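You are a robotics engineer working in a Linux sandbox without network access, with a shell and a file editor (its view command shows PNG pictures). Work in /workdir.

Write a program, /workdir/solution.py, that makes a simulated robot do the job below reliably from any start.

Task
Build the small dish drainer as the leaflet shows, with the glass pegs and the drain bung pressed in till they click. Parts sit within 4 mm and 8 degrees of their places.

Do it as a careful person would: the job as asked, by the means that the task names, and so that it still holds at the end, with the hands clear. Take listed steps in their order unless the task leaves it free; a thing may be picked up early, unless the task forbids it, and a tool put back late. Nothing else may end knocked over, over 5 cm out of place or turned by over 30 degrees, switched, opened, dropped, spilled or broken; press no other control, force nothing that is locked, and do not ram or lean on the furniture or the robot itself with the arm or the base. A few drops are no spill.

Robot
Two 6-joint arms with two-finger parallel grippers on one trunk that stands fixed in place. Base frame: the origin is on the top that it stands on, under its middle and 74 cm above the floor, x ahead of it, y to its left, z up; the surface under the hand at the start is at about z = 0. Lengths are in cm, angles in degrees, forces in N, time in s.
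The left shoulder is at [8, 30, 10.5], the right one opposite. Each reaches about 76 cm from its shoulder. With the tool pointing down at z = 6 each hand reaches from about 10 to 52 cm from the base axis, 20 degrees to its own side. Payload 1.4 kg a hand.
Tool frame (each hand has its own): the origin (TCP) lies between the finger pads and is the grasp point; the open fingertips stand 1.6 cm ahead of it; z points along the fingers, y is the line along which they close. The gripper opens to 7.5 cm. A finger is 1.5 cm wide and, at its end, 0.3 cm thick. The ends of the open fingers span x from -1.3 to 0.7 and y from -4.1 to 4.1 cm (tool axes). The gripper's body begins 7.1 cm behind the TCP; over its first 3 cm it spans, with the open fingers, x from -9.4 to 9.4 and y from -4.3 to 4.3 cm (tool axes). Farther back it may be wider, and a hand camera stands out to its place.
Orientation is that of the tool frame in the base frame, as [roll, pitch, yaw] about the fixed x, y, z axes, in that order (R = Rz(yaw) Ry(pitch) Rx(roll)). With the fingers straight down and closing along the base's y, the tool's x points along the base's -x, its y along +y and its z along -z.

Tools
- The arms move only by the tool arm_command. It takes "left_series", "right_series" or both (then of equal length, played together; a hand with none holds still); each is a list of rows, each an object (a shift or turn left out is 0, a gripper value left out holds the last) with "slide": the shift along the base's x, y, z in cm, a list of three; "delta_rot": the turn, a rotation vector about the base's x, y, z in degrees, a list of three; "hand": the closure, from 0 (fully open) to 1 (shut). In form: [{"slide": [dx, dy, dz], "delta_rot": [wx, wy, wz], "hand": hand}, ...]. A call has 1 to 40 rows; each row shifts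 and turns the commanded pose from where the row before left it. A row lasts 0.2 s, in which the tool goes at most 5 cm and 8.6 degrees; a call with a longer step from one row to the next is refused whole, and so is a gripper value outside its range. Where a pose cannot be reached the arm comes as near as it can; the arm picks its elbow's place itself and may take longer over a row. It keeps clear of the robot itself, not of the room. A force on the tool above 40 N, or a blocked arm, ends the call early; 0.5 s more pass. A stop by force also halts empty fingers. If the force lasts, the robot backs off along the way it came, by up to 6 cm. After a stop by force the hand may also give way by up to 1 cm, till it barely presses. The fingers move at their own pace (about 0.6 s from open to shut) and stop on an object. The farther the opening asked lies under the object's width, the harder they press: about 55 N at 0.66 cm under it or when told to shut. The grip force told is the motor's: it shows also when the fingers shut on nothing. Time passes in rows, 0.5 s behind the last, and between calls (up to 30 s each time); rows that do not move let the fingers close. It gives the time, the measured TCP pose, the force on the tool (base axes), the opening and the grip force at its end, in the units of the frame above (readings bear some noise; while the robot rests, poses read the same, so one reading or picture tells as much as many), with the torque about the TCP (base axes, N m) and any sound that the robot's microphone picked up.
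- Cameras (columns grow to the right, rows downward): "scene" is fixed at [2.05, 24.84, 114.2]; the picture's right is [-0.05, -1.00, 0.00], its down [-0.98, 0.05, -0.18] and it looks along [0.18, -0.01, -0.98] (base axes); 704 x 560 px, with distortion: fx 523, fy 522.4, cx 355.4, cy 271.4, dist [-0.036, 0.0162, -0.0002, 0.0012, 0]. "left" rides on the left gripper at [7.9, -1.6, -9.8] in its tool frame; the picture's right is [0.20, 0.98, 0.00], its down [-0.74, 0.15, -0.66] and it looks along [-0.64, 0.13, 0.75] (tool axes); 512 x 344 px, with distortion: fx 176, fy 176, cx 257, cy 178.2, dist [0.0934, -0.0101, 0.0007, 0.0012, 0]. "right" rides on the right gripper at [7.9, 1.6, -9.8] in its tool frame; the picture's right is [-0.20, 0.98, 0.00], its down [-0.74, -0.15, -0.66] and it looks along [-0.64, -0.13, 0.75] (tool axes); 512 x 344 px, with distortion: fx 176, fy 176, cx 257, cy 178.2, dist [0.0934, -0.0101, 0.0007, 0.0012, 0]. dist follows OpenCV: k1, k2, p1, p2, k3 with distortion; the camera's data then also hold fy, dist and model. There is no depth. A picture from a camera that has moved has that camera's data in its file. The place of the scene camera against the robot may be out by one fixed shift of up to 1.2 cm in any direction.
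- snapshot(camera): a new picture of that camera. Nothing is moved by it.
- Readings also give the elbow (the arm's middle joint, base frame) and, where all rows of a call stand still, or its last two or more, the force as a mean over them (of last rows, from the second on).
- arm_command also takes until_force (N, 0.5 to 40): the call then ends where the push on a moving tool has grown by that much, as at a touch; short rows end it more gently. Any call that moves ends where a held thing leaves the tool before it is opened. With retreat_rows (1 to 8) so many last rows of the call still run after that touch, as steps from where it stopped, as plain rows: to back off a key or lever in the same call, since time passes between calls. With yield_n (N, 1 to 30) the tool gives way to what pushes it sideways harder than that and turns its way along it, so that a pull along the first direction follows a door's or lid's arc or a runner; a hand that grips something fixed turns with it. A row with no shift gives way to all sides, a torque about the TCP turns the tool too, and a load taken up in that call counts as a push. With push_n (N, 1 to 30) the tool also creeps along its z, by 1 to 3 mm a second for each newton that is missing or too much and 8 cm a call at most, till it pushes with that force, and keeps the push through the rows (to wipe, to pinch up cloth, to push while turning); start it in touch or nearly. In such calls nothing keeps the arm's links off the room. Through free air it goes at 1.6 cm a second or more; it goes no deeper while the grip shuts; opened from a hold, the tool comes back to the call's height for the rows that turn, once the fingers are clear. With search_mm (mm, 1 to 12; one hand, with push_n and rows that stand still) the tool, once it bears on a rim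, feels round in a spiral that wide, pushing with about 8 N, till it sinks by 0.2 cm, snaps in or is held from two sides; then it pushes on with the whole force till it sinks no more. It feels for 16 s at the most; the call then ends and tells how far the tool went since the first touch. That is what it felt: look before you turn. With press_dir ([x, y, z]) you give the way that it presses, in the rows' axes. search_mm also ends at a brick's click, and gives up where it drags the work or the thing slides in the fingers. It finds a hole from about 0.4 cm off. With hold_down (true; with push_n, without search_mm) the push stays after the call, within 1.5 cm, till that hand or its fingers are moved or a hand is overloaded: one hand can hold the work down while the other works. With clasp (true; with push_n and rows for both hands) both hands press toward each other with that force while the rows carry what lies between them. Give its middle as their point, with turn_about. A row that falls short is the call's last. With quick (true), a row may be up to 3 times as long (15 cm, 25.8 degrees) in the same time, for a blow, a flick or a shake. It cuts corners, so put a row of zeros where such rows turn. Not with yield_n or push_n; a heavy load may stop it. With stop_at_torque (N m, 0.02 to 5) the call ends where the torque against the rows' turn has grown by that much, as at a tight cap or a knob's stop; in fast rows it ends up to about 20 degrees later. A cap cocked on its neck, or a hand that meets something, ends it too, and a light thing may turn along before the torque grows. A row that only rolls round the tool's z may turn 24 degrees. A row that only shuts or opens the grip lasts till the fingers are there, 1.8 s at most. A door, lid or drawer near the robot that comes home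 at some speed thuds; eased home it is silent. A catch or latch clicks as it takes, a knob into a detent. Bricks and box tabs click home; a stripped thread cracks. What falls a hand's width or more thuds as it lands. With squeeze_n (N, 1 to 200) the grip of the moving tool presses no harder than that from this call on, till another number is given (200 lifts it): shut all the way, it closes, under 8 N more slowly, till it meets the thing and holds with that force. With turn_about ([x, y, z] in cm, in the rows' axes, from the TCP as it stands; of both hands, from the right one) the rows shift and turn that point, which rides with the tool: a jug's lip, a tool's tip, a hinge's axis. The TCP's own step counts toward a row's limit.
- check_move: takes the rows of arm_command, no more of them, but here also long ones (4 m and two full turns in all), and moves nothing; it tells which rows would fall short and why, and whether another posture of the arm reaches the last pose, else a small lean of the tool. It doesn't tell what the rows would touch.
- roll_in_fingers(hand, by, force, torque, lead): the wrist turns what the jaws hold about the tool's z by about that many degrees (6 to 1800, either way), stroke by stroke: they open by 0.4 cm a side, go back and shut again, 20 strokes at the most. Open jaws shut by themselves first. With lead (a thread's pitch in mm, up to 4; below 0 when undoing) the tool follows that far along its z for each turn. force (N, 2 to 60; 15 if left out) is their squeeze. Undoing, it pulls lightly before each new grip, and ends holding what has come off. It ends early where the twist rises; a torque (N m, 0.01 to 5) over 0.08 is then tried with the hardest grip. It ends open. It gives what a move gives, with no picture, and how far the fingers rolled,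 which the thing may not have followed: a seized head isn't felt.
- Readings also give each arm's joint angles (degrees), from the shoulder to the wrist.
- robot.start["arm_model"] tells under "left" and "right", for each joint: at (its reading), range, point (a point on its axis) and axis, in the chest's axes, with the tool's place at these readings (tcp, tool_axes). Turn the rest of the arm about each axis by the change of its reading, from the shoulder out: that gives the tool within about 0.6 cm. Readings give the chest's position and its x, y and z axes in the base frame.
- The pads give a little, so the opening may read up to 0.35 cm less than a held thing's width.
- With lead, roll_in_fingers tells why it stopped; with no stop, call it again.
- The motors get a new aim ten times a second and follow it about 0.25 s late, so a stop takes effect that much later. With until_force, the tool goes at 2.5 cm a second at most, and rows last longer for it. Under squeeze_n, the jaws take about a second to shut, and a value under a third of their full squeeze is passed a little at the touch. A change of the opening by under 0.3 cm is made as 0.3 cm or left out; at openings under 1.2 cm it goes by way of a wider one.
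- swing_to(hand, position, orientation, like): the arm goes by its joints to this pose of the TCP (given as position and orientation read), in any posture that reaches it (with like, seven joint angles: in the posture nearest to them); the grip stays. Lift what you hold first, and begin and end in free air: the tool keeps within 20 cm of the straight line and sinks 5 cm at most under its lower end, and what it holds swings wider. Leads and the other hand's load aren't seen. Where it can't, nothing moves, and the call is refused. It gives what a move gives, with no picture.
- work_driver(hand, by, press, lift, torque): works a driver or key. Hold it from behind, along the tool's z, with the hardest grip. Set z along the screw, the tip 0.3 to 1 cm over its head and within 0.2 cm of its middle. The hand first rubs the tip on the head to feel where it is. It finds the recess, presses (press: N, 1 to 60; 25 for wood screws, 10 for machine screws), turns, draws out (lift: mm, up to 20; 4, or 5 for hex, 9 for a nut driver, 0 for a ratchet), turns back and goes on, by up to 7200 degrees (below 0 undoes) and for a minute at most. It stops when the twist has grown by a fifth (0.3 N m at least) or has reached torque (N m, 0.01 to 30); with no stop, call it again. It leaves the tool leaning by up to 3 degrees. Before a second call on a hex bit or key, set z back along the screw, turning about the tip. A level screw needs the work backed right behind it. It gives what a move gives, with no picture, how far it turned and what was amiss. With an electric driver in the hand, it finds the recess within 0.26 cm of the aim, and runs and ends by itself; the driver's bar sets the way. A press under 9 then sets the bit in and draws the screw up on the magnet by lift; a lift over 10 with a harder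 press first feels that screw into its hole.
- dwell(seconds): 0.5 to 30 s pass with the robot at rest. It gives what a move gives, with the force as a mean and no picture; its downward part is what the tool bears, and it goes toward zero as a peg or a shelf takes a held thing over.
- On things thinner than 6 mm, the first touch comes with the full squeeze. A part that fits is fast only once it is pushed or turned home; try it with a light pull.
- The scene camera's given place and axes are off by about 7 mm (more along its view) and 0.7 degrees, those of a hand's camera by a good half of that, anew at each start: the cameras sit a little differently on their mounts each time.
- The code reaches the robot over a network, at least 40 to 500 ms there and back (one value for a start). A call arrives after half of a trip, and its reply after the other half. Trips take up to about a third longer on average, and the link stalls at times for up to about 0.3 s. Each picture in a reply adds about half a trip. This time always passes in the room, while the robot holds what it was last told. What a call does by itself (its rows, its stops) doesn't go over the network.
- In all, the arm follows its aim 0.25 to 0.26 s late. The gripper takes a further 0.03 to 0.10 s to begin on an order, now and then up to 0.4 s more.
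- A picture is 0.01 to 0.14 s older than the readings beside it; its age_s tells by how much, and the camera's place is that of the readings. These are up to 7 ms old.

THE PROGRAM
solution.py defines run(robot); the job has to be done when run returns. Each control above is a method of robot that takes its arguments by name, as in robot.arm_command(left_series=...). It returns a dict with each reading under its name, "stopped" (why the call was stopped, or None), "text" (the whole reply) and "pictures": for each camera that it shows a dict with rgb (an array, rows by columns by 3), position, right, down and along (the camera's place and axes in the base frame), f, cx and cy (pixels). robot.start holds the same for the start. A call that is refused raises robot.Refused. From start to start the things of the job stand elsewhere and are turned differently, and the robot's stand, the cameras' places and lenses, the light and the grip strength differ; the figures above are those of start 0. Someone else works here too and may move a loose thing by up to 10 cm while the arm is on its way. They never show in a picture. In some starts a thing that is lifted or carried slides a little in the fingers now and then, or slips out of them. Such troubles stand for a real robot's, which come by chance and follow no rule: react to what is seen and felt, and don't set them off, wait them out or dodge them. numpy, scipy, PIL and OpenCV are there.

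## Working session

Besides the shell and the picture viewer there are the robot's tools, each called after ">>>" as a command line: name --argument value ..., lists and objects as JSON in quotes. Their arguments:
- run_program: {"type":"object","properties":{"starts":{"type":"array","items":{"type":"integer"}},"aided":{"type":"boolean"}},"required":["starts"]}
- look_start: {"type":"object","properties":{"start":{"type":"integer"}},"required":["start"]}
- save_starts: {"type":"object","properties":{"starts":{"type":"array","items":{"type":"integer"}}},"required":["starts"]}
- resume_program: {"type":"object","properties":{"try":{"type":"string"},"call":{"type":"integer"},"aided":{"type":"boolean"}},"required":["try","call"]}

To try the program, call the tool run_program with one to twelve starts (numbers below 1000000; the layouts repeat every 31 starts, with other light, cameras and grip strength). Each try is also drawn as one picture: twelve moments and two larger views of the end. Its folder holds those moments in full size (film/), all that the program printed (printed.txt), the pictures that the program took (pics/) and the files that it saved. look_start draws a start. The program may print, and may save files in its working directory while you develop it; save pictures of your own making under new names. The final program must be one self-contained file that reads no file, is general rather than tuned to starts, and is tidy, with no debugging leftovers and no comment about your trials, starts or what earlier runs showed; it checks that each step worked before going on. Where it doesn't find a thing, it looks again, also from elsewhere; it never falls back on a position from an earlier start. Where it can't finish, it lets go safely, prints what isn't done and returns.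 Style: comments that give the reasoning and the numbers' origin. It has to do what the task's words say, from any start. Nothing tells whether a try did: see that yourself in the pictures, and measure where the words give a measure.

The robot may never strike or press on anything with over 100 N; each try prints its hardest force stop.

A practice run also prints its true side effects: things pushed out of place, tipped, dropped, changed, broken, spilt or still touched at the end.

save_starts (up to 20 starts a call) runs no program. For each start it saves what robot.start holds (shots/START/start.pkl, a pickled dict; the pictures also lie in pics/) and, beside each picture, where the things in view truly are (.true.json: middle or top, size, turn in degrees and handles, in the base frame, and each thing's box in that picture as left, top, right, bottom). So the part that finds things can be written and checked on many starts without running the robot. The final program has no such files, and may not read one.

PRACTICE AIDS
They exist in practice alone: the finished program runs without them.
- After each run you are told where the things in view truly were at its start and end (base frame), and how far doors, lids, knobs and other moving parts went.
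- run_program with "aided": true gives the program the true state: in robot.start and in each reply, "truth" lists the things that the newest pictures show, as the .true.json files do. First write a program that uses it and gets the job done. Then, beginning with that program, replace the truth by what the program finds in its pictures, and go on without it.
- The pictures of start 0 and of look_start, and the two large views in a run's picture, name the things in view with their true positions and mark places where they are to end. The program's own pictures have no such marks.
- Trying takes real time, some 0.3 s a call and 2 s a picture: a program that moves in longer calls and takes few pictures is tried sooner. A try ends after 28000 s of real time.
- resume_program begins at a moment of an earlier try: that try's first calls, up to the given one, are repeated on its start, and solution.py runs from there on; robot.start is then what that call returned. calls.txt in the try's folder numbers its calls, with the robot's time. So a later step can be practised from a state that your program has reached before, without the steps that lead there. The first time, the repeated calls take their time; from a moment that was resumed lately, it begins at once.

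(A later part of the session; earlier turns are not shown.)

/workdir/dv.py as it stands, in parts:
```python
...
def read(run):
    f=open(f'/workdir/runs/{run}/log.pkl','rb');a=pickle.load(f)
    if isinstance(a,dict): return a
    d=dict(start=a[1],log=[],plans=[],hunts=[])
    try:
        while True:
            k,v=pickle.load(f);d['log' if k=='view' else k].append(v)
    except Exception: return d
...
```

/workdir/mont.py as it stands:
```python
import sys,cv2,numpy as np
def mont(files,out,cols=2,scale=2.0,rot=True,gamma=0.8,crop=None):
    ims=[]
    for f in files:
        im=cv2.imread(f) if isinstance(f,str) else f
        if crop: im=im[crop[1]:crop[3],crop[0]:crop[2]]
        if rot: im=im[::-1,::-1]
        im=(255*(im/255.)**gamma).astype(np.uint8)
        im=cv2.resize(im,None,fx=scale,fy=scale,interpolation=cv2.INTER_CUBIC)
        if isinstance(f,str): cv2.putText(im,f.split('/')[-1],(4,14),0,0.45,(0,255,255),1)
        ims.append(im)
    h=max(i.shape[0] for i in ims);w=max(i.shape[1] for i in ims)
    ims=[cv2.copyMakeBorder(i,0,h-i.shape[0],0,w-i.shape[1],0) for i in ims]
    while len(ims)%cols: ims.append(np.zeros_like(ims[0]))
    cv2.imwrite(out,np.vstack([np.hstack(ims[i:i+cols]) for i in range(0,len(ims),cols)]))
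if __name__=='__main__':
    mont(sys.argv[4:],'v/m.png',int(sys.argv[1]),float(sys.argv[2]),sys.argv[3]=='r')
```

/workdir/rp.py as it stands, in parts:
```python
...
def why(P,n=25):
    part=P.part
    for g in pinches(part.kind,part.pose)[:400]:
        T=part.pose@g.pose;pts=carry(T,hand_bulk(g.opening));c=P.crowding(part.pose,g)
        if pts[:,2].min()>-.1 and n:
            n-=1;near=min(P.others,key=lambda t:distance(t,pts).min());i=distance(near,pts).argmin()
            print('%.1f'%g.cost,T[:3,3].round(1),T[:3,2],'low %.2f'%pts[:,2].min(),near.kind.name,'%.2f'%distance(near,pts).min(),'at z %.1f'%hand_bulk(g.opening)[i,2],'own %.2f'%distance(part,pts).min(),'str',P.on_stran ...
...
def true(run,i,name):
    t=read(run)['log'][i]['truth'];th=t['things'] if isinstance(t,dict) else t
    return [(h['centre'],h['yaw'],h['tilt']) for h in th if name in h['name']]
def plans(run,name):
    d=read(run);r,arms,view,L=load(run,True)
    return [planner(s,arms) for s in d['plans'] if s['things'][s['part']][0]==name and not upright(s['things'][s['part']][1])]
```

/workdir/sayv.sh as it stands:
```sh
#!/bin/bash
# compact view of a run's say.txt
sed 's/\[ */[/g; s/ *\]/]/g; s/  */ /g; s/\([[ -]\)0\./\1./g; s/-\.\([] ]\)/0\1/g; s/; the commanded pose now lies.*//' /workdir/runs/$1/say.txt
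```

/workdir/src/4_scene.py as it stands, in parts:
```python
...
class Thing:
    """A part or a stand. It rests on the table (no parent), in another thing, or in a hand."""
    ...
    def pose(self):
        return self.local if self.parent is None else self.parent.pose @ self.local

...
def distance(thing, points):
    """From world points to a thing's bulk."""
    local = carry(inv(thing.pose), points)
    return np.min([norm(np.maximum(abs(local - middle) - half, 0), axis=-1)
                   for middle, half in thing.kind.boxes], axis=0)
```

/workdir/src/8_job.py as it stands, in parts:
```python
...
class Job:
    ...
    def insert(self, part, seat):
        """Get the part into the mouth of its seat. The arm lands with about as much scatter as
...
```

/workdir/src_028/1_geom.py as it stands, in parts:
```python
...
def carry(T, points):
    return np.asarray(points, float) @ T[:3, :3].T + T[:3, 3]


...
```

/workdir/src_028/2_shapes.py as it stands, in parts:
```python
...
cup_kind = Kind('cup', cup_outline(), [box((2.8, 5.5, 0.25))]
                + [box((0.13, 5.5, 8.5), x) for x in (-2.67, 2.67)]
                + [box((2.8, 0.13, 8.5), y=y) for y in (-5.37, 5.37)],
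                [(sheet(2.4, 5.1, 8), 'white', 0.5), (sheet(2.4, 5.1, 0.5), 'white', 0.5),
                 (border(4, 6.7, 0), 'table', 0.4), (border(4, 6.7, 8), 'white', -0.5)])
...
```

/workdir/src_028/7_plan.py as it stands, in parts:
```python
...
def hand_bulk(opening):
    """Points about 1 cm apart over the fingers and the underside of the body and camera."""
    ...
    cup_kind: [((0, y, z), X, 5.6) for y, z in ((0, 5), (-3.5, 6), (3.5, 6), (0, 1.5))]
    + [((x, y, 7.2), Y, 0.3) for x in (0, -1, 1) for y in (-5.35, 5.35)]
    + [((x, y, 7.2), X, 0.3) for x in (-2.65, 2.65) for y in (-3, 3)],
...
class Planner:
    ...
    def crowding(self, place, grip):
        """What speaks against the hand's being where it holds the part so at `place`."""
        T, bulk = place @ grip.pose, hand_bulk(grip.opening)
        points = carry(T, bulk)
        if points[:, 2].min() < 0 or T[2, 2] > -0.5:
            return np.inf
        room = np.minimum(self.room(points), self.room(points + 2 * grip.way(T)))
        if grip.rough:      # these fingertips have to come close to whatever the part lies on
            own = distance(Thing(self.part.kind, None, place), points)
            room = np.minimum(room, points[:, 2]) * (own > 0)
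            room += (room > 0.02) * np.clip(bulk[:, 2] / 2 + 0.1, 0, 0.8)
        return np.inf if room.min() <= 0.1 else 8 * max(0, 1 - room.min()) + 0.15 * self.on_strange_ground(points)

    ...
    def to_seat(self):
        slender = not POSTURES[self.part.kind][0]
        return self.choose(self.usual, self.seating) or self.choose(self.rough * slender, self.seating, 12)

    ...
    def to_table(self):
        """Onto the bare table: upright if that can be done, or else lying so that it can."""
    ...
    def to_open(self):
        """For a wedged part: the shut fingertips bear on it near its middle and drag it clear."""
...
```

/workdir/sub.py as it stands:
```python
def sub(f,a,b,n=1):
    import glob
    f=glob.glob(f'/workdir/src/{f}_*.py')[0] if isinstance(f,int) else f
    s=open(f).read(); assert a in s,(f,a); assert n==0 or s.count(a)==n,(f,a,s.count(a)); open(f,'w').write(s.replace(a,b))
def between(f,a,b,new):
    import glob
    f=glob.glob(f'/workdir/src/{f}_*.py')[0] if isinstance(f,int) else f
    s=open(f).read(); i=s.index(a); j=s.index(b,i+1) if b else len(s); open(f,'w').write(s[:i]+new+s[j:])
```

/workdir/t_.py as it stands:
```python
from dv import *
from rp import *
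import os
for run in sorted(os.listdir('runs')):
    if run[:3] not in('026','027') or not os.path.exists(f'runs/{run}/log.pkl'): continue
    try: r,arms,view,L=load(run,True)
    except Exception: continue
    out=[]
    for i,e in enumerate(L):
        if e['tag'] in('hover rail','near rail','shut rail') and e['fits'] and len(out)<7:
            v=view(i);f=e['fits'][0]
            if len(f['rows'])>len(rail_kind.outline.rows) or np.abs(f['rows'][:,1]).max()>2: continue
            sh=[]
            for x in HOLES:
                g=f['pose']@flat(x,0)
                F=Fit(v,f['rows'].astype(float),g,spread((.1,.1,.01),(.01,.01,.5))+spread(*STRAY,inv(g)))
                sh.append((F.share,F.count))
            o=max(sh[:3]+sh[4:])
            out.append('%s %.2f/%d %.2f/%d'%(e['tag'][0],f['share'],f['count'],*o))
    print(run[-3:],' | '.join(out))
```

```bash
cd /workdir; ./sayv.sh 028_start166 | cut -c1-240 | awk '/^== hoop 0 131/,/^== cup 1/' | head -150
```

```text
== hoop 0 131
 v39 hoop stand .87 404 [-.07 .1 -.14 .3 .07 .06] v40 hoop stand .90 378 [.06 .11 -.13 .38 .02 -.23] L0.14 L0.13
 v41 hoop stand .94 280 [.03 .27 -.02 .54 -.07 .08] raw [-.2 -.08 -.13 -.43 -.2 -.19] shut .49 [-.2 . -.13 . -.2 .] axis [.01 .11 -.99] x [-.05 -.99 -.11] [-54.7 26.33 81.06 66.81 95.17 33.02]
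 DROP hoop 2 [29.5 44.19 2.9] c146

TROUBLE the hoop was dropped
== hoop 1 150
 SEARCH hoop
 TRACE v42 [29.58 44.18 7.59] 145/0.80 [29.4 46.1 6.2] [.03 .42 .91] 144/0.76 [29.3 46.3 6.4] [.02 .36 .93] 69/0.53 [29. 45.1 7.5] [-.04 .13 .99]
 LIES [29.39 46.13 6.19] [.03 .42 .91] sink -1.00
 plan 4.4 left grip 3.9 axis [.31 -.04 -.95] to [29.82 44.07 .8] [. . 1.] [.27 .41 -.87]
 L0.10 stoop [.05 . .37 .05 -.33 .3] [.07 -.01 -.37] [.7 -.1 .7]

 pinched .78 .85 raw [-.45 .05 -.26 -.02 .23 -2.85] shut .63 [-.45 . -.26 .76 .2 -.23] axis [.31 -.04 -.95] x [-.94 .11 -.32] [-34.92 3.4 103.89 59.07 79.55 -39.33]
 inhand v50 .74 77 [.01 -.23 .43 -7.97 3.99 2.42] .56
 v51 base .83 270 [.69 -.71 .04 .31 -.16 4.96] site 1.00 214 [.01 0 . .01 0 .03]
 v52 base .89 259 [.07 .26 .05 .51 .11 .51] site 1.00 221 [. . 0 .01 .01 .01] held .77 .80 78 [.03 .02 .01 -.03 -.14 .12] [.11 .03 -.02 -.07 -.63 -.01] off [-.08 .11 4.04 -.17 .51 -.41]
 L0.37 v53 base .87 249 [-.06 .17 .06 .46 .25 .37] site .98 211 [.01 . 0 .01 . .02] held .79 .78 78 [.01 .01 . -.05 -.08 .02] [.06 -.01 -.05 -.39 -.31 .05] off [-.03 .2 3.19 .4 -.1 .74]
 L0.08 >187 t416 l p [30.07 43.66 12.25] z [.32 .33 -.89] F [-1.6 -1. .] op .56 {'until_force': 4} stopped in row 22 (left hand): the force on the tool changed by as much as was asked 
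 PECK [. .] [0 .08 1.06 .29 .1 -.14] [-1.6 -1. .] .56
 L0.40 L0.06 >191 t426 l p [29.91 43.77 12.16] z [.33 .32 -.89] F [-.1 .3 -1.] op .56 {'until_force': 4} stopped in row 13 (left hand): the force on the tool changed by as much as was asked 
 PECK [. -.1] [-.04 .01 .97 -.31 -.28 -.54] [-.1 .3 -1.] .56
 v54 base .87 247 [-.05 .21 .06 .42 .21 .07] site .99 208 [.01 . 0 .01 . .02] held .83 .84 75 [.09 .01 .04 -.15 -.25 .18] [.15 .02 .08 -.11 -.77 .14] off [.2 .09 2.67 -.28 -.94 -.37]
 L0.30 L0.10 >196 t438 l p [30.05 43.66 12.02] z [.33 .33 -.88] F [1.2 .3 -.9] op .56 {'until_force': 4} stopped in row 14 (left hand): the force on the tool changed by as much as was asked 
 PECK [.09 -.13] [-.07 .18 .9 .37 -.64 -.37] [1.2 .3 -.9] .56
 L0.41 L0.11 >200 t448 l p [29.68 43.52 11.9] z [.32 .33 -.89] F [. . .6] op .56 {'until_force': 4} stopped in row 14 (left hand): the force on the tool changed by as much as was asked 
 PECK [.14 -.21] [.08 -.32 .74 .14 .01 .33] [. . .6] .56
 >201 t450 l p [29.69 43.54 11.89] z [.32 .33 -.89] F [-1. -.4 1.4] op .56 {'until_force': 5} stopped in row 3 (left hand): the force on the tool changed by as much as was asked 
 DOWN [-.29 -.04 .73 .22 -.09 .36]
NOTE not home
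== hoop 2 204
 v55 base .71 359 [.05 -.02 .01 .06 .04 -.19] placed .68 84 [-.53 .19 .34 -1.18 -1.26 1.56] height .45
== cup 0 206
 v56 cup .91 134 [. .11 .09 .2 .2 .26] v57 cup .93 161 [-.11 .13 .07 .4 .04 -.22] L0.08
 v58 cup .74 131 [.05 -.03 .02 .12 .09 .45] raw [-.04 .03 .1 -.01 -.31 -.58] shut 5.54 [-.04 .03 .1 -.01 -.31 -.58] axis [-.01 0 -1.] x [-1. .02 .01] [51.76 11.58 106.23 62.34 91.05 51.5]
 v59 base .70 446 [-.77 .09 -.14 -.11 -.02 -.32]
 v60 base .70 425 [-.14 .05 -.2 .28 -.78 -.23] held .63 .63 131 [-.01 .03 .01 .17 .05 .11] [-.01 .03 .02 .17 .06 .1] off [-.26 -.03 3.92 .4 -.18 .39]
 L0.07 v61 base .69 412 [.23 .08 -.13 0 -.79 -.12] held .64 .68 131 [0 .03 .01 .19 .07 .16] [-.01 .03 .1 .03 .19 .14] off [.1 -.04 2.71 -.12 .13 -.47]
 L0.29 L0.07 >227 t502 l p [30.83 21.66 8.33] z [0 -.02 -1.] F [-1.4 .2 1.3] op 5.54 {'until_force': 4} stopped in row 16 (left hand): the force on the tool changed by as much as was asked 
 PECK [. .] [.05 0 1.18 .2 .23 .32] [-1.4 .2 1.3] 5.54
 L0.25 L0.07 >231 t512 l p [30.8 21.72 8.36] z [0 -.01 -1.] F [.2 1.1 2.4] op 5.54 {'until_force': 4} stopped in row 8 (left hand): the force on the tool changed by as much as was asked 
 PECK [-.05 .] [-.05 -.02 1.2 .1 -.07 -.08] [.2 1.1 2.4] 5.54
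 >232 t529 l p [30.9 21.15 8.21] z [.02 .02 -1.] F [-.2 1.7 4.5] op 5.54 {'push_n': 8, 'press_dir': [0, 0, -1], 'search_mm': 4} ['the left tool went since the first touch: [.18, -.44, -.05]']
 RUB [-.33 -.23 1.04 -1.68 -1.96 .24]
 v62 base .73 394 [.26 0 -.09 .05 -.13 .37] held .69 .69 131 [. .07 .03 .54 -.02 .05] [0 .07 .03 .61 0 .03] off [-1.02 -.3 1.83 -1.46 .09 .07]
 L0.36 L0.05 >237 t539 l p [30.86 21.66 8.31] z [.01 . -1.] F [.2 .7 1.5] op 5.54 {'until_force': 4} stopped in row 6 (left hand): the force on the tool changed by as much as was asked 
 PECK [-.01 .09] [-.04 0 1.3 -.06 -.12 -.12] [.2 .7 1.5] 5.54
 L0.25 L0.07 >241 t548 l p [31.02 21.69 8.31] z [.01 -.01 -1.] F [-.5 -1. .7] op 5.54 {'until_force': 4} stopped in row 6 (left hand): the force on the tool changed by as much as was asked 
 PECK [.04 .15] [-.02 .16 1.31 -.07 .17 .18] [-.5 -1. .7] 5.54
 L0.39 L0.19 >245 t558 l p [30.78 21. 8.3] z [. 0 -1.] F [-1.6 .4 -1.5] op 5.54 {'until_force': 4} stopped in row 9 (left hand): the force on the tool changed by as much as was asked 
 NOTE feel .15 [-.71 .12 1.29 .07 .05 .08] [-1.4 .4 -1.4]
 v63 base .69 395 [.03 -.07 -.03 -.16 .01 .32] held .66 .66 131 [. .07 .03 .56 -.01 .1] [. .08 .04 .64 . .06] off [-.87 -.18 2. -.45 .5 .24]
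 L0.34 L0.08 >251 t570 l p [30.86 21.61 8.28] z [. . -1.] F [-1.3 .4 1.] op 5.54 {'until_force': 4} stopped in row 6 (left hand): the force on the tool changed by as much as was asked 
 PECK [.1 -.1] [.1 -.04 1.27 .07 -.07 .21] [-1.3 .4 1.] 5.54
 L0.21 L0.05 >255 t579 l p [30.71 21.61 8.29] z [. 0 -1.] F [-.3 1.4 2.6] op 5.54 {'until_force': 4} stopped in row 6 (left hand): the force on the tool changed by as much as was asked 
 PECK [-.03 -.17] [.09 -.19 1.27 .07 .03 .01] [-.3 1.4 2.6] 5.54
 >256 t596 l p [31.25 21.26 8.2] z [.03 .04 -1.] F [3. .6 10.1] op 5.54 {'push_n': 8, 'press_dir': [0, 0, -1], 'search_mm': 4} ['the left tool went since the first touch: [.51, -.32, -.04]']
 RUB [-.29 -.53 1.18 -1.91 -1.88 .95]
 v64 base .69 413 [.1 -.02 -.08 -.07 -.02 .09] held .69 .69 131 [.02 .09 .06 .79 -.12 .06] [.01 .1 .08 .91 -.08 -.03] off [-.17 -.51 1.61 -1.69 -2.05 .99]
 L0.72 L0.12 L0.04 >262 t609 l p [30.69 21.7 8.27] z [.01 . -1.] F [.1 1.5 2.9] op 5.54 {'until_force': 4} stopped in row 6 (left hand): the force on the tool changed by as much as was asked 
 PECK [-.15 -.12] [-.11 -.24 1.33 .08 -.12 -.03] [.1 1.5 2.9] 5.54
 L0.12 L0.07 >266 t618 l p [30.94 21.91 8.29] z [. 0 -1.] F [-.9 .1 .] op 5.54 {'until_force': 4} stopped in row 7 (left hand): the force on the tool changed by as much as was asked 
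 PECK [-.19 .08] [-.28 .02 1.37 .27 -.1 -.03] [-.9 .1 .] 5.54
 >267 t635 l p [30.81 21.38 8.23] z [.03 .02 -1.] F [4.8 -.5 10.2] op 5.54 {'push_n': 8, 'press_dir': [0, 0, -1], 'search_mm': 4} ['the left tool went since the first touch: [-.09, -.44, -.01]']
 RUB [-.14 -.05 1.28 -1.65 -.99 .39]
 v65 base .73 408 [-.02 -.01 -.1 .04 -.06 -.18] held .68 .66 130 [.02 .13 .06 1.23 -.18 .02] [.02 .16 .05 1.46 -.16 -.06] off [-.25 .07 1.57 -1.02 -1.06 .26]
 L0.42 L0.09 >272 t645 l p [31.06 21.53 8.26] z [.01 0 -1.] F [-1.2 .3 .7] op 5.54 {'until_force': 4} stopped in row 6 (left hand): the force on the tool changed by as much as was asked 
 PECK [.12 .16] [.17 .16 1.32 .24 .07 .23] [-1.2 .3 .7] 5.54
 L0.16 L0.15 L0.08 >277 t657 l p [30.84 21.83 8.25] z [.01 0 -1.] F [-.9 .2 .4] op 5.54 {'until_force': 4} stopped in row 6 (left hand): the force on the tool changed by as much as was asked 
 PECK [-.13 .11] [-.16 -.02 1.3 .13 -.02 .04] [-.9 .2 .4] 5.54
 L0.44 L0.15 >281 t667 l p [30.89 21.02 8.28] z [.02 0 -1.] F [-.3 1.1 .2] op 5.54 {'until_force': 4} stopped in row 10 (left hand): the force on the tool changed by as much as was asked 
 NOTE feel .15 [-.69 .06 1.29 .06 -.04 -.26] [1.5 .4 3.5]
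 v66 base .71 394 [.02 -.02 -.05 -.02 .02 .] held .66 .65 131 [.02 .13 .05 1.24 -.15 0] [.01 .16 .04 1.48 -.13 -.08] off [-.74 -.05 2. -.2 .17 -.35]
 L0.37 L0.13 L0.12 >288 t682 l p [31.12 21.75 8.26] z [.02 0 -1.] F [1.6 .1 2.3] op 5.54 {'until_force': 4} stopped in row 6 (left hand): the force on the tool changed by as much as was asked 
 PECK [-.12 .18] [-.05 .28 1.28 -.04 .18 -.03] [1.6 .1 2.3] 5.54
 L0.43 L0.05 >292 t691 l p [30.94 21.54 8.29] z [.02 .01 -1.] F [-.9 .4 .7] op 5.54 {'until_force': 4} stopped in row 6 (left hand): the force on the tool changed by as much as was asked 
 PECK [.18 .01] [.08 .08 1.32 -.1 -.33 .07] [-.9 .4 .7] 5.54
 >293 t708 l p [31.01 21.08 8.18] z [.03 .01 -1.] F [4.4 .6 9.] op 5.54 {'push_n': 8, 'press_dir': [0, 0, -1], 'search_mm': 4} ['the left tool went since the first touch: [.16, -.31, -.03]']
 RUB [-.52 -.22 1.18 -.92 -.7 -2.02]
 v67 base .74 391 [.02 -.03 -.06 -.01 .01 .03] held .65 .65 130 [.02 .1 .05 .89 -.09 .08] [.01 .12 .06 1.04 -.08 .01] off [-.87 .1 1.88 -.5 .18 -1.73]
 L0.34 L0.08 >298 t718 l p [30.69 21.61 8.27] z [.01 . -1.] F [-.4 -.6 1.3] op 5.54 {'until_force': 4} stopped in row 7 (left hand): the force on the tool changed by as much as was asked 
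 PECK [-.03 -.13] [-.01 -.17 1.3 .15 -.07 .24] [-.4 -.6 1.3] 5.54
 L0.20 L0.07 >302 t727 l p [30.89 21.73 8.27] z [.01 0 -1.] F [.8 .1 3.1] op 5.54 {'until_force': 4} stopped in row 7 (left hand): the force on the tool changed by as much as was asked 
 PECK [-.12 .12] [-.08 .03 1.31 .23 .04 .03] [.8 .1 3.1] 5.54
 >303 t745 l p [30.28 21.38 8.26] z [.03 .02 -1.] F [3.5 -1.3 6.5] op 5.54 {'push_n': 8, 'press_dir': [0, 0, -1], 'search_mm': 4} ['the left tool went since the first touch: [-.6, -.37, .0]']
 RUB [-.05 .44 1.28 -1.18 -1.23 .25]
 v68 base .75 406 [.01 .06 -.13 .04 -.84 -.29] held .66 .67 129 [.02 .08 .08 .76 -.12 .11] [.02 .1 .08 .9 -.09 .06] off [-.14 .64 1.53 -.78 -1.76 .58]
 L0.32 L0.11 >308 t755 l p [30.76 21.38 8.25] z [.01 -.01 -1.] F [.7 .2 1.] op 5.54 {'until_force': 4} stopped in row 8 (left hand): the force on the tool changed by as much as was asked 
 PECK [.23 -.01] [.31 -.12 1.16 .15 -.15 .16] [.7 .2 1.] 5.54
 L0.05 >311 t762 l p [30.98 21.98 8.28] z [.01 -.02 -1.] F [-.1 .1 2.] op 5.54 {'until_force': 4} stopped in row 10 (left hand): the force on the tool changed by as much as was asked 
 PECK [-.19 .21] [-.23 .19 1.18 0 .18 -.14] [-.1 .1 2.] 5.54
 L0.40 L0.12 >315 t773 l p [30.84 21.09 8.25] z [.01 -.01 -1.] F [-.5 .5 -.4] op 5.54 {'until_force': 4} stopped in row 11 (left hand): the force on the tool changed by as much as was asked 
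 NOTE feel .01 [-.58 -.03 1.14 -.04 -.16 .16] [-2.4 1.2 .5]
 v69 base .70 389 [.14 -.04 -.06 -.09 -.05 .35] held .66 .66 130 [.02 .09 .06 .85 -.09 .06] [.01 .11 .07 .97 -.08 .01] off [-.69 -.23 2.13 -.35 .82 -.22]
 L0.15 L0.16 L0.10 >322 t788 l p [30.76 21.51 8.23] z [.01 . -1.] F [-2.3 1.2 -.5] op 5.54 {'until_force': 4} stopped in row 7 (left hand): the force on the tool changed by as much as was asked 
 PECK [.19 .05] [.14 -.12 1.26 -.07 -.23 -.2] [-2.3 1.2 -.5] 5.54
 L0.31 L0.09 >326 t797 l p [31.06 21.43 8.22] z [.01 0 -1.] F [.8 -.5 1.9] op 5.54 {'until_force': 4} stopped in row 7 (left hand): the force on the tool changed by as much as was asked 
 PECK [.25 .12] [.29 .16 1.25 .02 .17 .2] [.8 -.5 1.9] 5.54
 >327 t814 l p [30.63 20.99 8.11] z [.03 .04 -1.] F [4.2 -.4 10.] op 5.54 {'push_n': 8, 'press_dir': [0, 0, -1], 'search_mm': 4} ['the left tool went since the first touch: [-.38, -.35, -.07]']
 RUB [-.44 .14 1.14 -1.43 -2.05 -1.56]
 v70 base .76 396 [.06 -.02 -.12 .06 .12 -.04] held .67 .68 130 [.01 .06 .06 .5 -.03 .06] [.01 .07 .07 .56 -.02 .04] off [-.97 .44 1.91 -.89 -.61 -1.23]
 L0.32 L0.13 L0.04 >333 t827 l p [30.69 21.81 8.22] z [. . -1.] F [.5 .3 3.6] op 5.54 {'until_force': 4} stopped in row 6 (left hand): the force on the tool changed by as much as was asked 
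 PECK [-.21 -.12] [-.19 -.17 1.35 .22 -.09 -.07] [.5 .3 3.6] 5.54
 L0.35 L0.09 >337 t836 l p [30.82 21.46 8.26] z [. . -1.] F [-2.3 1.2 -.3] op 5.54 {'until_force': 4} stopped in row 6 (left hand): the force on the tool changed by as much as was asked 
 PECK [.23 .05] [.19 -.06 1.37 .03 0 -.07] [-2.3 1.2 -.3] 5.54
 >338 t853 l p [30.5 21.14 8.17] z [.01 .02 -1.] F [3. .7 9.2] op 5.54 {'push_n': 8, 'press_dir': [0, 0, -1], 'search_mm': 4} ['the left tool went since the first touch: [-.32, -.29, -.02]']
 RUB [-.36 .34 1.28 -.54 -1.02 -.85]
 v71 base .76 396 [-.01 -.02 -.08 -.06 -.01 .06] held .67 .70 129 [.01 . .06 -.1 -.05 .05] [.01 . .09 -.16 -.01 .05] off [-.81 .35 1.78 -.92 -.23 .]
 L0.38 L0.05 >343 t863 l p [31.01 21.82 8.3] z [-.01 0 -1.] F [.5 . 1.7] op 5.54 {'until_force': 4} stopped in row 5 (left hand): the force on the tool changed by as much as was asked 
 PECK [-.12 .19] [-.11 .16 1.34 -.02 .08 .06] [.5 . 1.7] 5.54
 L0.53 L0.18 L0.03 >348 t874 l p [31.22 21.64 8.26] z [-.01 -.01 -1.] F [3.2 -.3 3.2] op 5.54 {'until_force': 4} stopped in row 5 (left hand): the force on the tool changed by as much as was asked 
 PECK [.12 .33] [.11 .34 1.32 .08 .28 .16] [3.2 -.3 3.2] 5.54
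 L0.12 L0.23 >352 t884 l p [30.66 20.99 8.29] z [-.01 . -1.] F [-2.9 1. -.2] op 5.54 {'until_force': 4} stopped in row 11 (left hand): the force on the tool changed by as much as was asked 
 NOTE feel .17 [-.67 .29 1.29 .24 -.15 .26] [-1.3 1.1 .7]
 v72 base .67 403 [.03 -.05 -.08 -.15 -.33 -.15] held .68 .69 129 [.01 .01 .06 -.04 -.07 .04] [.01 .01 .09 -.09 -.05 .03] off [-.69 .08 1.8 -.03 -.4 .45]
 L0.27 L0.08 >358 t897 l p [30.59 21.53 8.27] z [-.01 -.01 -1.] F [.5 -.1 1.1] op 5.54 {'until_force': 4} stopped in row 7 (left hand): the force on the tool changed by as much as was asked 
 PECK [.08 -.28] [.12 -.24 1.23 .06 .03 .02] [.5 -.1 1.1] 5.54
 L0.10 >361 t904 l p [30.75 21.5 8.26] z [-.01 -.01 -1.] F [.8 . 1.9] op 5.54 {'until_force': 4} stopped in row 8 (left hand): the force on the tool changed by as much as was asked 
 PECK [.23 .05] [.19 -.08 1.23 .05 .24 .02] [.8 . 1.9] 5.54
 >362 t921 l p [30.66 21.18 8.15] z [. .02 -1.] F [3.2 -1. 12.] op 5.54 {'push_n': 8, 'press_dir': [0, 0, -1], 'search_mm': 4} ['the left tool went since the first touch: [-.09, -.36, -.05]']
 RUB [-.31 .12 1.11 -.7 -1.6 -1.26]
 v73 base .74 397 [.03 -.01 -.11 .02 .05 .12] held .69 .70 127 [.01 -.04 .06 -.56 -.01 .09] [.01 -.05 .08 -.68 -.02 .09] off [-.75 .12 1.87 -.96 -.42 -1.57]
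 L0.40 L0.09 >367 t931 l p [30.74 21.96 8.27] z [-.02 0 -1.] F [1.2 .8 2.2] op 5.54 {'until_force': 4} stopped in row 5 (left hand): the force on the tool changed by as much as was asked 
 PECK [-.31 -.07] [-.27 -.1 1.36 .1 .1 .11] [1.2 .8 2.2] 5.54
 L0.40 L0.10 >371 t940 l p [30.97 21.59 8.27] z [-.01 . -1.] F [-.7 .2 -1.4] op 5.54 {'until_force': 4} stopped in row 6 (left hand): the force on the tool changed by as much as was asked 
 PECK [.07 .24] [.08 .12 1.37 -.08 -.32 -.18] [-.7 .2 -1.4] 5.54
 >372 t957 l p [31.55 21.48 8.2] z [-.03 0 -1.] F [.7 1.3 11.2] op 5.54 {'push_n': 8, 'press_dir': [0, 0, -1], 'search_mm': 4} ['the left tool went since the first touch: [.65, -.12, .02]']
 RUB [-.26 -.57 1.28 .79 -.17 2.51]
 v74 base .73 405 [.07 0 -.06 -.08 -.06 -.03] held .70 .70 126 [.01 -.06 .06 -.72 -.03 .11] [.01 -.07 .08 -.85 -.02 .11] off [-.38 -1.11 1.57 -.33 .11 2.69]
 L0.09 >376 t964 l p [30.52 21.67 8.25] z [-.02 . -1.] F [-2.2 -.4 .5] op 5.54 {'until_force': 4} stopped in row 7 (left hand): the force on the tool changed by as much as was asked 
 PECK [-.01 -.29] [-.11 -.3 1.3 -.24 -.34 .21] [-2.2 -.4 .5] 5.54
 L0.34 L0.03 >380 t974 l p [30.96 21.24 8.23] z [-.02 -.01 -1.] F [-2. .9 .] op 5.54 {'until_force': 4} stopped in row 7 (left hand): the force on the tool changed by as much as was asked 
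 PECK [.35 .09] [.42 .04 1.26 .15 .16 -.09] [-2. .9 .] 5.54
 L0.38 L0.10 >384 t984 l p [30.82 20.99 8.28] z [-.02 0 -1.] F [-2.2 .8 -.6] op 5.54 {'until_force': 4} stopped in row 9 (left hand): the force on the tool changed by as much as was asked 
 NOTE feel .08 [-.73 .22 1.2 .18 .04 .21] [-.8 1. 1.4]
 v75 base .68 396 [-.01 -.04 -.03 -.05 .12 .04] held .66 .66 127 [. -.05 .05 -.6 .03 .03] [. -.06 .08 -.72 .02 .04] off [-.87 . 2.05 .06 .39 .07]
 L0.19 L0.21 L0.04 >391 t999 l p [30.88 21.74 8.27] z [-.02 . -1.] F [.1 .8 .3] op 5.54 {'until_force': 4} stopped in row 7 (left hand): the force on the tool changed by as much as was asked 
 PECK [-.08 -.07] [-.07 .03 1.29 .1 .01 .17] [.1 .8 .3] 5.54
 L0.45 L0.11 L0.01 >396 t1011 l p [30.5 21.57 8.24] z [-.02 .01 -1.] F [.8 1.1 2.5] op 5.54 {'until_force': 4} stopped in row 6 (left hand): the force on the tool changed by as much as was asked 
 PECK [.03 -.36] [.02 -.35 1.28 .03 -.3 -.03] [.8 1.1 2.5] 5.54
 >397 t1029 l p [30.87 21.38 8.21] z [-.04 . -1.] F [1. . 8.1] op 5.54 {'push_n': 8, 'press_dir': [0, 0, -1], 'search_mm': 4} ['the left tool went since the first touch: [.37, -.18, .03]']
 RUB [-.24 .14 1.23 1.08 -.36 1.76]
 v76 base .64 413 [-.03 -.02 -.05 -.1 -.19 -.08] held .68 .71 126 [.01 -.1 .05 -1.09 . .13] [.01 -.12 .09 -1.3 .01 .13] off [-.44 -.6 1.7 -.51 -.29 2.24]
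 L0.32 L0.05 >402 t1038 l p [31.11 21.84 8.27] z [-.03 0 -1.] F [-.1 -.5 .8] op 5.54 {'until_force': 4} stopped in row 6 (left hand): the force on the tool changed by as much as was asked 
 PECK [-.2 .32] [-.13 .27 1.24 .15 -.11 .07] [-.1 -.5 .8] 5.54
 L0.46 L0.09 >406 t1047 l p [30.91 22.01 8.3] z [-.02 -.01 -1.] F [-1.4 .3 -.3] op 5.54 {'until_force': 4} stopped in row 6 (left hand): the force on the tool changed by as much as was asked 
 PECK [-.38 .14] [-.32 .12 1.26 -.08 -.01 -.43] [-1.4 .3 -.3] 5.54
 >407 t1065 l p [31.24 21.68 8.14] z [-.03 .01 -1.] F [5.6 . 12.6] op 5.54 {'push_n': 8, 'press_dir': [0, 0, -1], 'search_mm': 4} ['the left tool went since the first touch: [.35, -.3, -.07]']
 RUB [.05 -.37 1.1 .04 -.9 1.98]
 v77 base .69 416 [.08 -.01 -.18 .22 -.81 -.32] held .67 .70 126 [.02 -.09 .05 -1. -.02 .12] [.01 -.11 .1 -1.23 -.03 .1] off [-.25 -.59 1.62 .28 -.9 2.65]
```

View /workdir/runs/028_start166/film.png

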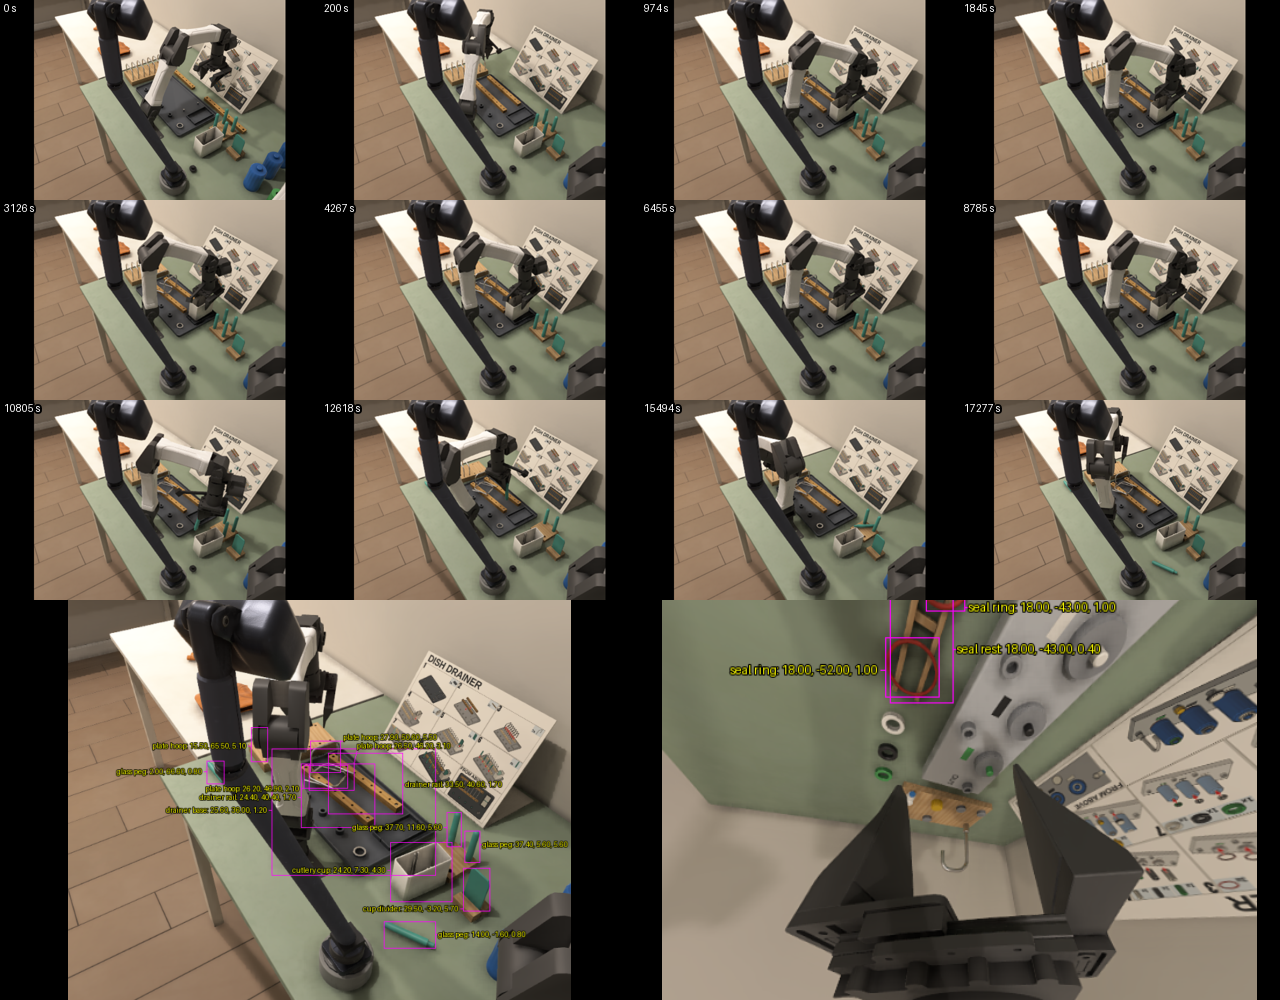

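```bash
cd /workdir; cat rp.py; cat t.sh; sed -n 1,60p dv.py; for s in 164 170; do ./sayv.sh 028_start$s | cut -c1-200 | grep -E '^==|TROUBLE|DROP|DRAG|LIES|HOME| plan|SET|stoop' | awk '/DROP cup/{f=1} f' | head -16; done
```

```text
# replay of planner / hunt snapshots
from dv import *
import dv,time
dv.say=lambda *a,**k:print(*a,**k)
Arm.obstacles=lambda s,g:''
KINDS={k.name:k for k in globals().values() if isinstance(k,Kind)}
NAME={'rail':'drainer rail','hoop':'plate hoop','peg':'glass peg','divider':'cup divider','bung':'drain bung','cup':'cutlery cup'}
def scene_of(s):
    scene=Scene();scene.bare=s['bare'].copy()
    for n,T,fallen in s['things']: scene.add(KINDS[n],None,T).fallen=fallen
    return scene,scene.things[s['part']]
def old_snap(run,n,name,seat):
    r,arms,view,L=load(run,True);scene=Scene();tab=L[n]['table']
    for i in range(n):
        if i<11 or L[i]['tag'].startswith('search'):
            v=view(i);v.arm.table=tab;scene.note_table(v)
    for k,T,miss,par in L[11]['things']: scene.bare|=distance(Thing(KINDS[k],None,T),scene.GROUND+.5*Z)<2
    th=L[n]['things'];i=[k for k,t in enumerate(th) if t[0]==name and t[2]][0]
    tray=[t[1] for t in th if t[0]=='base'][0]
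    return dict(things=[(t[0],t[1],False) for t in th],part=i,bare=scene.bare,seat=tray@seat,order=[(0,'left'),(3.5,'right')],failed=[],arms={}),arms
def planner(s,arms):
    scene,part=scene_of(s)
    for side,(o,st,q) in s['arms'].items(): arms[side].chain.offsets,arms[side].chain.stand,arms[side].q=o,st,q
    return Planner(scene,[(c,arms[a]) for c,a in s['order']],part,s['seat'],[Grip(0,T,0,0) for T in s['failed']])
def show(P,goal=None,tools=(),k=7):
    im=np.where(P.strange[...,None]>0,(90,90,160),(200,200,200)).astype(np.uint8)
    im=cv2.resize(im[::-1,::-1],None,fx=k,fy=k,interpolation=cv2.INTER_NEAREST)
    def dots(pts,col,r=1):
        for x,y,_ in pts: cv2.circle(im,(int((99.5-y)*k),int((79.5-x)*k)),r,col,-1)
    for t in P.others: dots(carry(t.pose,t.kind.grains[::3]),(60,60,60),0)
    for T in tools: dots(carry(T,hand_bulk(3)),(200,120,0),0)
    dots(carry(P.part.pose,P.part.kind.grains),(0,0,255))
    if goal is not None: dots(carry(goal,P.part.kind.grains),(0,160,0))
    return im[15*k:85*k,15*k:135*k]
def why(P,n=25):
    part=P.part
    for g in pinches(part.kind,part.pose)[:400]:
        T=part.pose@g.pose;pts=carry(T,hand_bulk(g.opening));c=P.crowding(part.pose,g)
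        if pts[:,2].min()>-.1 and n:
            n-=1;near=min(P.others,key=lambda t:distance(t,pts).min());i=distance(near,pts).argmin()
            print('%.1f'%g.cost,T[:3,3].round(1),T[:3,2],'low %.2f'%pts[:,2].min(),near.kind.name,'%.2f'%distance(near,pts).min(),'at z %.1f'%hand_bulk(g.opening)[i,2],'own %.2f'%distance(part,pts).min(),'str',P.on_strange_ground(pts),'%.1f'%c,*['%.1f'%P.strain(a,part.pose,g,2) for _,a in P.arms])
def hunt(run,k):
    d=read(run);r,arms,view,L=load(run,True);s=d['hunts'][k];scene,part=scene_of(s)
    views=[view(i) for i in s['views']]
    return scene,part,views,s
def true(run,i,name):
    t=read(run)['log'][i]['truth'];th=t['things'] if isinstance(t,dict) else t
    return [(h['centre'],h['yaw'],h['tilt']) for h in th if name in h['name']]
def plans(run,name):
    d=read(run);r,arms,view,L=load(run,True)
    return [planner(s,arms) for s in d['plans'] if s['things'][s['part']][0]==name and not upright(s['things'][s['part']][1])]
#!/bin/bash
# runs stdin as a dev script with dv loaded
cd /workdir; rm -f v/m.png; (echo "from dv import *"; cat) > t_.py; python3 t_.py
# offline helpers on top of the program's own classes
import pickle,glob,sys
import numpy as np,cv2
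np.set_printoptions(precision=2,suppress=True,linewidth=200)
for f in sorted(glob.glob('/workdir/src/[1-9]_*.py')): exec(compile(open(f).read(),f,'exec'))
from mont import mont
def draw(view,items,s=3,crop=True,size=460,gamma=.7,rgb=None):
    im=(255*((view.rgb if rgb is None else rgb)[:,:,::-1].clip(0,255)/255.)**gamma).astype(np.uint8);U=[]
    for o,T in items:
        at,n,seen,J=view.trace(getattr(o,'rows',o),T);U.append(at[seen])
    A=np.vstack(U+[np.zeros((0,2))])
    if crop is True and len(A):
        lo=A.min(0)-8;hi=A.max(0)+8;c=(lo+hi)/2;s=size/max(hi-lo);W=H=size
    elif crop and crop is not True:
        c=np.array(crop[:2]);s=size/crop[2];W=H=size
    else: c=np.array([256,125]);W,H=int(512*s),int(250*s)
    M=np.array([[s,0,W/2-c[0]*s],[0,s,H/2-c[1]*s]]);im=cv2.warpAffine(im,M,(W,H),flags=cv2.INTER_CUBIC)
    for u,col in zip(U,[(0,0,255),(0,255,255),(255,0,255),(255,255,0)]*9):
        for p in u@M[:,:2].T+M[:,2]: cv2.circle(im,(int(p[0]*16),int(p[1]*16)),13,col,-1,cv2.LINE_AA,4)
    return im
def label(im,t): cv2.putText(im,str(t),(4,16),0,.55,(0,255,255),1,cv2.LINE_AA);return im
def page(ims,cols=4,name='m'): mont(ims,f'/workdir/v/{name}.png',cols,1,False,1)
class Fake:
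    def __init__(s,start): s.start=start
@functools.lru_cache(1)
def read(run):
    f=open(f'/workdir/runs/{run}/log.pkl','rb');a=pickle.load(f)
    if isinstance(a,dict): return a
    d=dict(start=a[1],log=[],plans=[],hunts=[])
    try:
        while True:
            k,v=pickle.load(f);d['log' if k=='view' else k].append(v)
    except Exception: return d
def load(run,calibrated=False):
    d=read(run);r=Fake(d['start']);arms={s:Arm(r,s) for s in('left','right')}
    def view(i,cal=calibrated):
        e=d['log'][i];a=arms[e['side']];a.q=e['q'];a.opening=e['opening']
        if cal: a.chain.offsets=e['offsets'];a.chain.stand=e['stand'];a.mount=e['mount'];a.table=e['table']
        v=View(e['pic'],a);v.e=e;v.raw=e['pic']['rgb'];return v
    return r,arms,view,d['log']
def truth(s):
    import json
    o={}
    for f in glob.glob(f'/workdir/shots/{s%31}/pics/*.true.json'):
        for t in json.load(open(f))['things']:
            if t['centre'] not in [u['centre'] for u in o.get(t['name'],[])]: o.setdefault(t['name'],[]).append(t)
    return o
def fits(run,ids,crop=None,size=460,cols=4,which=None,gamma=.7,bare=False):
    r,arms,view,L=load(run,True);o=[]
    for i in ids:
        v=view(i);F=v.e['fits'];F=F if which is None else [F[k] for k in which if -len(F)<=k<len(F)]
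        o.append(label(draw(v,[] if bare else [(f['rows'],f['pose']) for f in F],size/512,crop or False,size,gamma,v.raw),f"{i} {v.e['tag']}"))
    page(o,cols)
def shapefit(obs,make,p0,sd,iters=6,quiet=False):
    """obs: list of (view, T_cam_from_obj guess, doubt 6x6, keep(rows)->mask or None); make(p)->rows. Per-view pose + shared shape."""
    p0=np.array(p0,float);p=p0.copy();sd=np.array(sd,float);n=len(p);xs=[np.zeros(6) for _ in obs]
    for it in range(iters):
        reach=4 if it<2 else 3 if it<4 else 2
        rows=make(p);D=[]
        for k in range(n):
 DROP cup 1 [17.82 4.96 12.27] c324
TROUBLE the cup was dropped
== cup 1 328
 LIES [16.59 -4.14 2.64] [-.45 -.89 .01] sink -1.00
 plan 8.3 right grip 2.2 axis [.29 .58 -.77] to [23. 2. .] [. . 1.] [.76 0 -.65]
 plan 5.9 right grip 1.9 axis [0 . -1.] to [26.68 4.12 2.8] [-.87 -.5 .] [.01 . -1.]
 stoop [.47 -.06 -3.74 -.44 .54 -.18] [-.15 -.45 3.74] [1.6 1.3 16.]
TROUBLE the cup was not between the fingers, which shut to .0 cm
== cup 2 393
 LIES [16.34 -4.23 2.97] [-.43 -.9 .02] sink -1.00
 plan 8.4 left grip 1.9 axis [0 . -1.] to [26.68 4.12 2.8] [-.87 -.5 .] [.01 .01 -1.]
 plan 6.4 left grip 1.9 axis [0 . -1.] to [26.68 4.12 2.8] [-.87 -.5 .] [.01 .01 -1.]
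 stoop [.5 .48 -3.01 -2.22 .67 .12] [.66 .24 3.01] [-.3 .2 13.5]
TROUBLE the cup was not between the fingers, which shut to .0 cm
== cup 3 514
 LIES [16.65 -4.4 2.65] [.44 .9 .] sink -1.00
```

```bash
cd /workdir; cat > /tmp/e.py <<'E'
import sys; sys.path.insert(0,'/workdir')
from sub import *
sub(7,"""            own = distance(Thing(self.part.kind, None, place), points)
            room = np.minimum(room, points[:, 2]) * (own > 0)
""","""            own = distance(Thing(self.part.kind, None, place), points)
            thin = 0.35 * (self.part.kind is cup_kind)      # its walls would pass between the points
            room = np.minimum(room, points[:, 2]) * (own > thin)
""")
sub(7,"[((x, y, 7.2), Y, 0.3) for x in (0, -1, 1) for y in (-5.35, 5.35)]","[((x, y, z), Y, 0.3) for z in (7.2, 7.8) for x in (0, -1, 1) for y in (-5.35, 5.35)]")
E
python3 /tmp/e.py
./t.sh <<'E'
from rp import *
for run in ('028_start164','028_start170'):
    Ps=plans(run,'cup');print(run,len(Ps))
    for P in Ps[:5:2]:
        t=time.time();print('part',carry(P.part.pose,cup_kind.middle),P.part.pose[:3,2],P.part.pose[:3,0])
        r=P.to_seat() or P.to_table() or P.to_open();print(time.time()-t)
        if r:
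            a,g,goal=r;print(a.side,'tip in part',carry(g.pose,[(.6,0,1.6),(-1,0,1.6)]),'own',distance(P.part,carry(P.part.pose@g.pose,hand_bulk(g.opening))).min())
    why(Ps[0],14)
    L=read(run)['log'];i=[k for k,e in enumerate(L) if e['tag']=='search cup'][3];print(true(run,i,'cutlery'))
E
```

```text
028_start164 32
part [16.59 -4.14  2.64] [-0.45 -0.89  0.01] [-0.01 -0.01 -1.  ]
 plan 1.6 left grip 0.2 axis [ 0. -0. -1.] to [20.16  2.15  2.6 ] [-0.45 -0.89  0.01] [ 0. -0. -1.]
5.792045593261719
left tip in part [[-3.19 -0.42  2.82]
 [-3.19  0.92  3.69]] own 0.3846341586137786
part [16.34 -4.23  2.97] [-0.43 -0.9   0.02] [-0.01 -0.01 -1.  ]
 plan 1.7 right grip 0.2 axis [ 0.  0. -1.] to [19.84  2.1   2.91] [-0.43 -0.9   0.02] [ 0.  0. -1.]
6.157123804092407
right tip in part [[-3.18  0.18  4.06]
 [-3.2   0.31  2.46]] own 0.3760238394638916
part [16.65 -4.4   2.65] [0.44 0.9  0.  ] [ 0.  0. -1.]
 plan 1.8 left grip 0.2 axis [-0. -0. -1.] to [ 13.13 -10.72   2.64] [0.44 0.9  0.  ] [-0. -0. -1.]
6.614338159561157
left tip in part [[-3.19  0.6   3.97]
 [-3.19 -0.1   2.53]] own 0.38755243885458535
1.2 [10.4 -4.6  3.3] [-0.  0. -1.] low 1.70 bung 3.44 at z 0.7 own 0.00 str 0 inf inf inf
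1.2 [10.6 -4.2  3.3] [-0.  0. -1.] low 1.70 bung 3.47 at z 1.6 own 0.00 str 0 inf inf inf
1.4 [10.3 -4.8  3.5] [-0.14 -0.27 -0.95] low 1.70 bung 3.34 at z -0.2 own 0.00 str 0 inf inf inf
1.4 [10.5 -4.3  3.4] [ 0.14  0.28 -0.95] low 1.70 bung 3.26 at z 1.6 own 0.00 str 0 inf inf inf
1.4 [10.7 -4.   3.5] [ 0.14  0.28 -0.95] low 1.70 bung 3.26 at z 1.6 own 0.00 str 0 inf inf inf
1.4 [10.5 -4.4  3.4] [-0.14 -0.27 -0.95] low 1.70 mast 3.68 at z -7.1 own 0.00 str 0 inf inf inf
1.5 [20.  -9.4  3.3] [-0.  0. -1.] low 1.67 bung 2.00 at z 1.6 own 0.00 str 8 inf inf inf
1.5 [20.1 -9.   3.3] [-0.  0. -1.] low 1.67 bung 2.00 at z 1.6 own 0.00 str 19 inf inf inf
1.7 [19.8 -9.6  3.5] [-0.14 -0.27 -0.95] low 1.67 bung 2.25 at z 0.7 own 0.00 str 7 inf inf inf
1.7 [20.1 -9.1  3.4] [ 0.14  0.28 -0.95] low 1.67 bung 2.04 at z 1.6 own 0.00 str 10 inf inf inf
1.7 [20.2 -8.8  3.5] [ 0.14  0.28 -0.95] low 1.67 bung 2.04 at z 1.6 own 0.00 str 21 inf inf inf
1.7 [20.  -9.2  3.4] [-0.14 -0.27 -0.95] low 1.67 bung 2.37 at z 1.6 own 0.00 str 18 inf inf inf
1.8 [10.4 -4.6  4.3] [-0.  0. -1.] low 2.70 mast 3.69 at z -7.1 own 0.00 str 0 inf inf inf
1.8 [10.6 -4.2  4.3] [-0.  0. -1.] low 2.70 mast 3.69 at z -7.1 own 0.00 str 0 inf inf inf
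[([17.0, -3.8, 2.8], 64.0, 90)]
028_start170 26
part [23.65  1.51  3.  ] [-0.16 -0.99  0.01] [ 0.   -0.01 -1.  ]
 plan 1.3 left grip 0.2 axis [ 0. -0. -1.] to [21.84  7.37  2.94] [-0.16 -0.99  0.01] [ 0. -0. -1.]
4.271538257598877
left tip in part [[-3.2  -0.75  2.64]
 [-3.18  0.26  3.88]] own 0.37732514030276343
part [24.01  3.28  3.04] [0.32 0.95 0.01] [ 0.02  0.   -1.  ]
 plan 9.3 left grip 4.3 axis [-0.19 -0.61 -0.77] to [19.  5.  0.] [0. 0. 1.] [-0.   -0.76 -0.65]
2.5153443813323975
left tip in part [[-0.05  5.35  6.59]
 [ 0.98  5.35  7.81]] own 0.40568998284561963
part [24.28  1.76  3.02] [ 0.19  0.98 -0.01] [ 0.   -0.01 -1.  ]
 plan 1.3 left grip 0.2 axis [ 0. -0. -1.] to [20.99 -0.75  3.08] [ 0.19  0.98 -0.01] [ 0. -0. -1.]
4.709935665130615
left tip in part [[-3.2   0.27  3.85]
 [-3.18 -0.77  2.64]] own 0.377258874618409
1.2 [17.8 -0.7  3.6] [ 0.01 -0.   -1.  ] low 2.02 bung 3.98 at z 1.6 own 0.00 str 0 inf inf inf
1.2 [17.9 -0.3  3.6] [ 0.01 -0.   -1.  ] low 2.02 bung 3.98 at z 1.6 own 0.00 str 0 inf inf inf
1.4 [17.8 -1.   3.9] [-0.04 -0.31 -0.95] low 2.02 bung 3.96 at z 1.6 own 0.00 str 0 inf inf inf
1.4 [17.9 -0.5  3.7] [ 0.06  0.3  -0.95] low 2.02 bung 4.26 at z 0.7 own 0.00 str 0 inf inf inf
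1.4 [18.  -0.1  3.9] [ 0.06  0.3  -0.95] low 2.02 bung 3.93 at z -2.0 own 0.00 str 0 inf inf inf
1.4 [17.9 -0.6  3.7] [-0.04 -0.31 -0.95] low 2.02 bung 3.96 at z 1.6 own 0.00 str 0 inf inf inf
1.5 [28.4 -2.5  3.7] [ 0.01 -0.   -1.  ] low 2.09 peg 0.00 at z -7.1 own 0.00 str 1 inf inf inf
1.5 [28.5 -2.1  3.7] [ 0.01 -0.   -1.  ] low 2.09 peg 0.00 at z -7.1 own 0.00 str 0 inf inf inf
1.7 [28.4 -2.7  3.9] [-0.04 -0.31 -0.95] low 2.09 peg 0.00 at z -7.1 own 0.00 str 0 inf inf inf
1.7 [28.4 -2.2  3.8] [ 0.06  0.3  -0.95] low 2.09 divider 0.09 at z -7.1 own 0.00 str 9 inf inf inf
1.7 [28.5 -1.8  3.9] [ 0.06  0.3  -0.95] low 2.09 divider 0.00 at z -1.1 own 0.00 str 6 inf inf inf
1.7 [28.4 -2.3  3.8] [-0.04 -0.31 -0.95] low 2.09 peg 0.00 at z -7.1 own 0.00 str 0 inf inf inf
1.8 [17.8 -0.7  4.6] [ 0.01 -0.   -1.  ] low 3.02 bung 4.29 at z 1.6 own 0.00 str 0 inf inf inf
1.8 [17.9 -0.3  4.6] [ 0.01 -0.   -1.  ] low 3.02 bung 4.29 at z 1.6 own 0.00 str 0 inf inf inf
[([23.1, 0.8, 2.8], 78.0, 90)]
```

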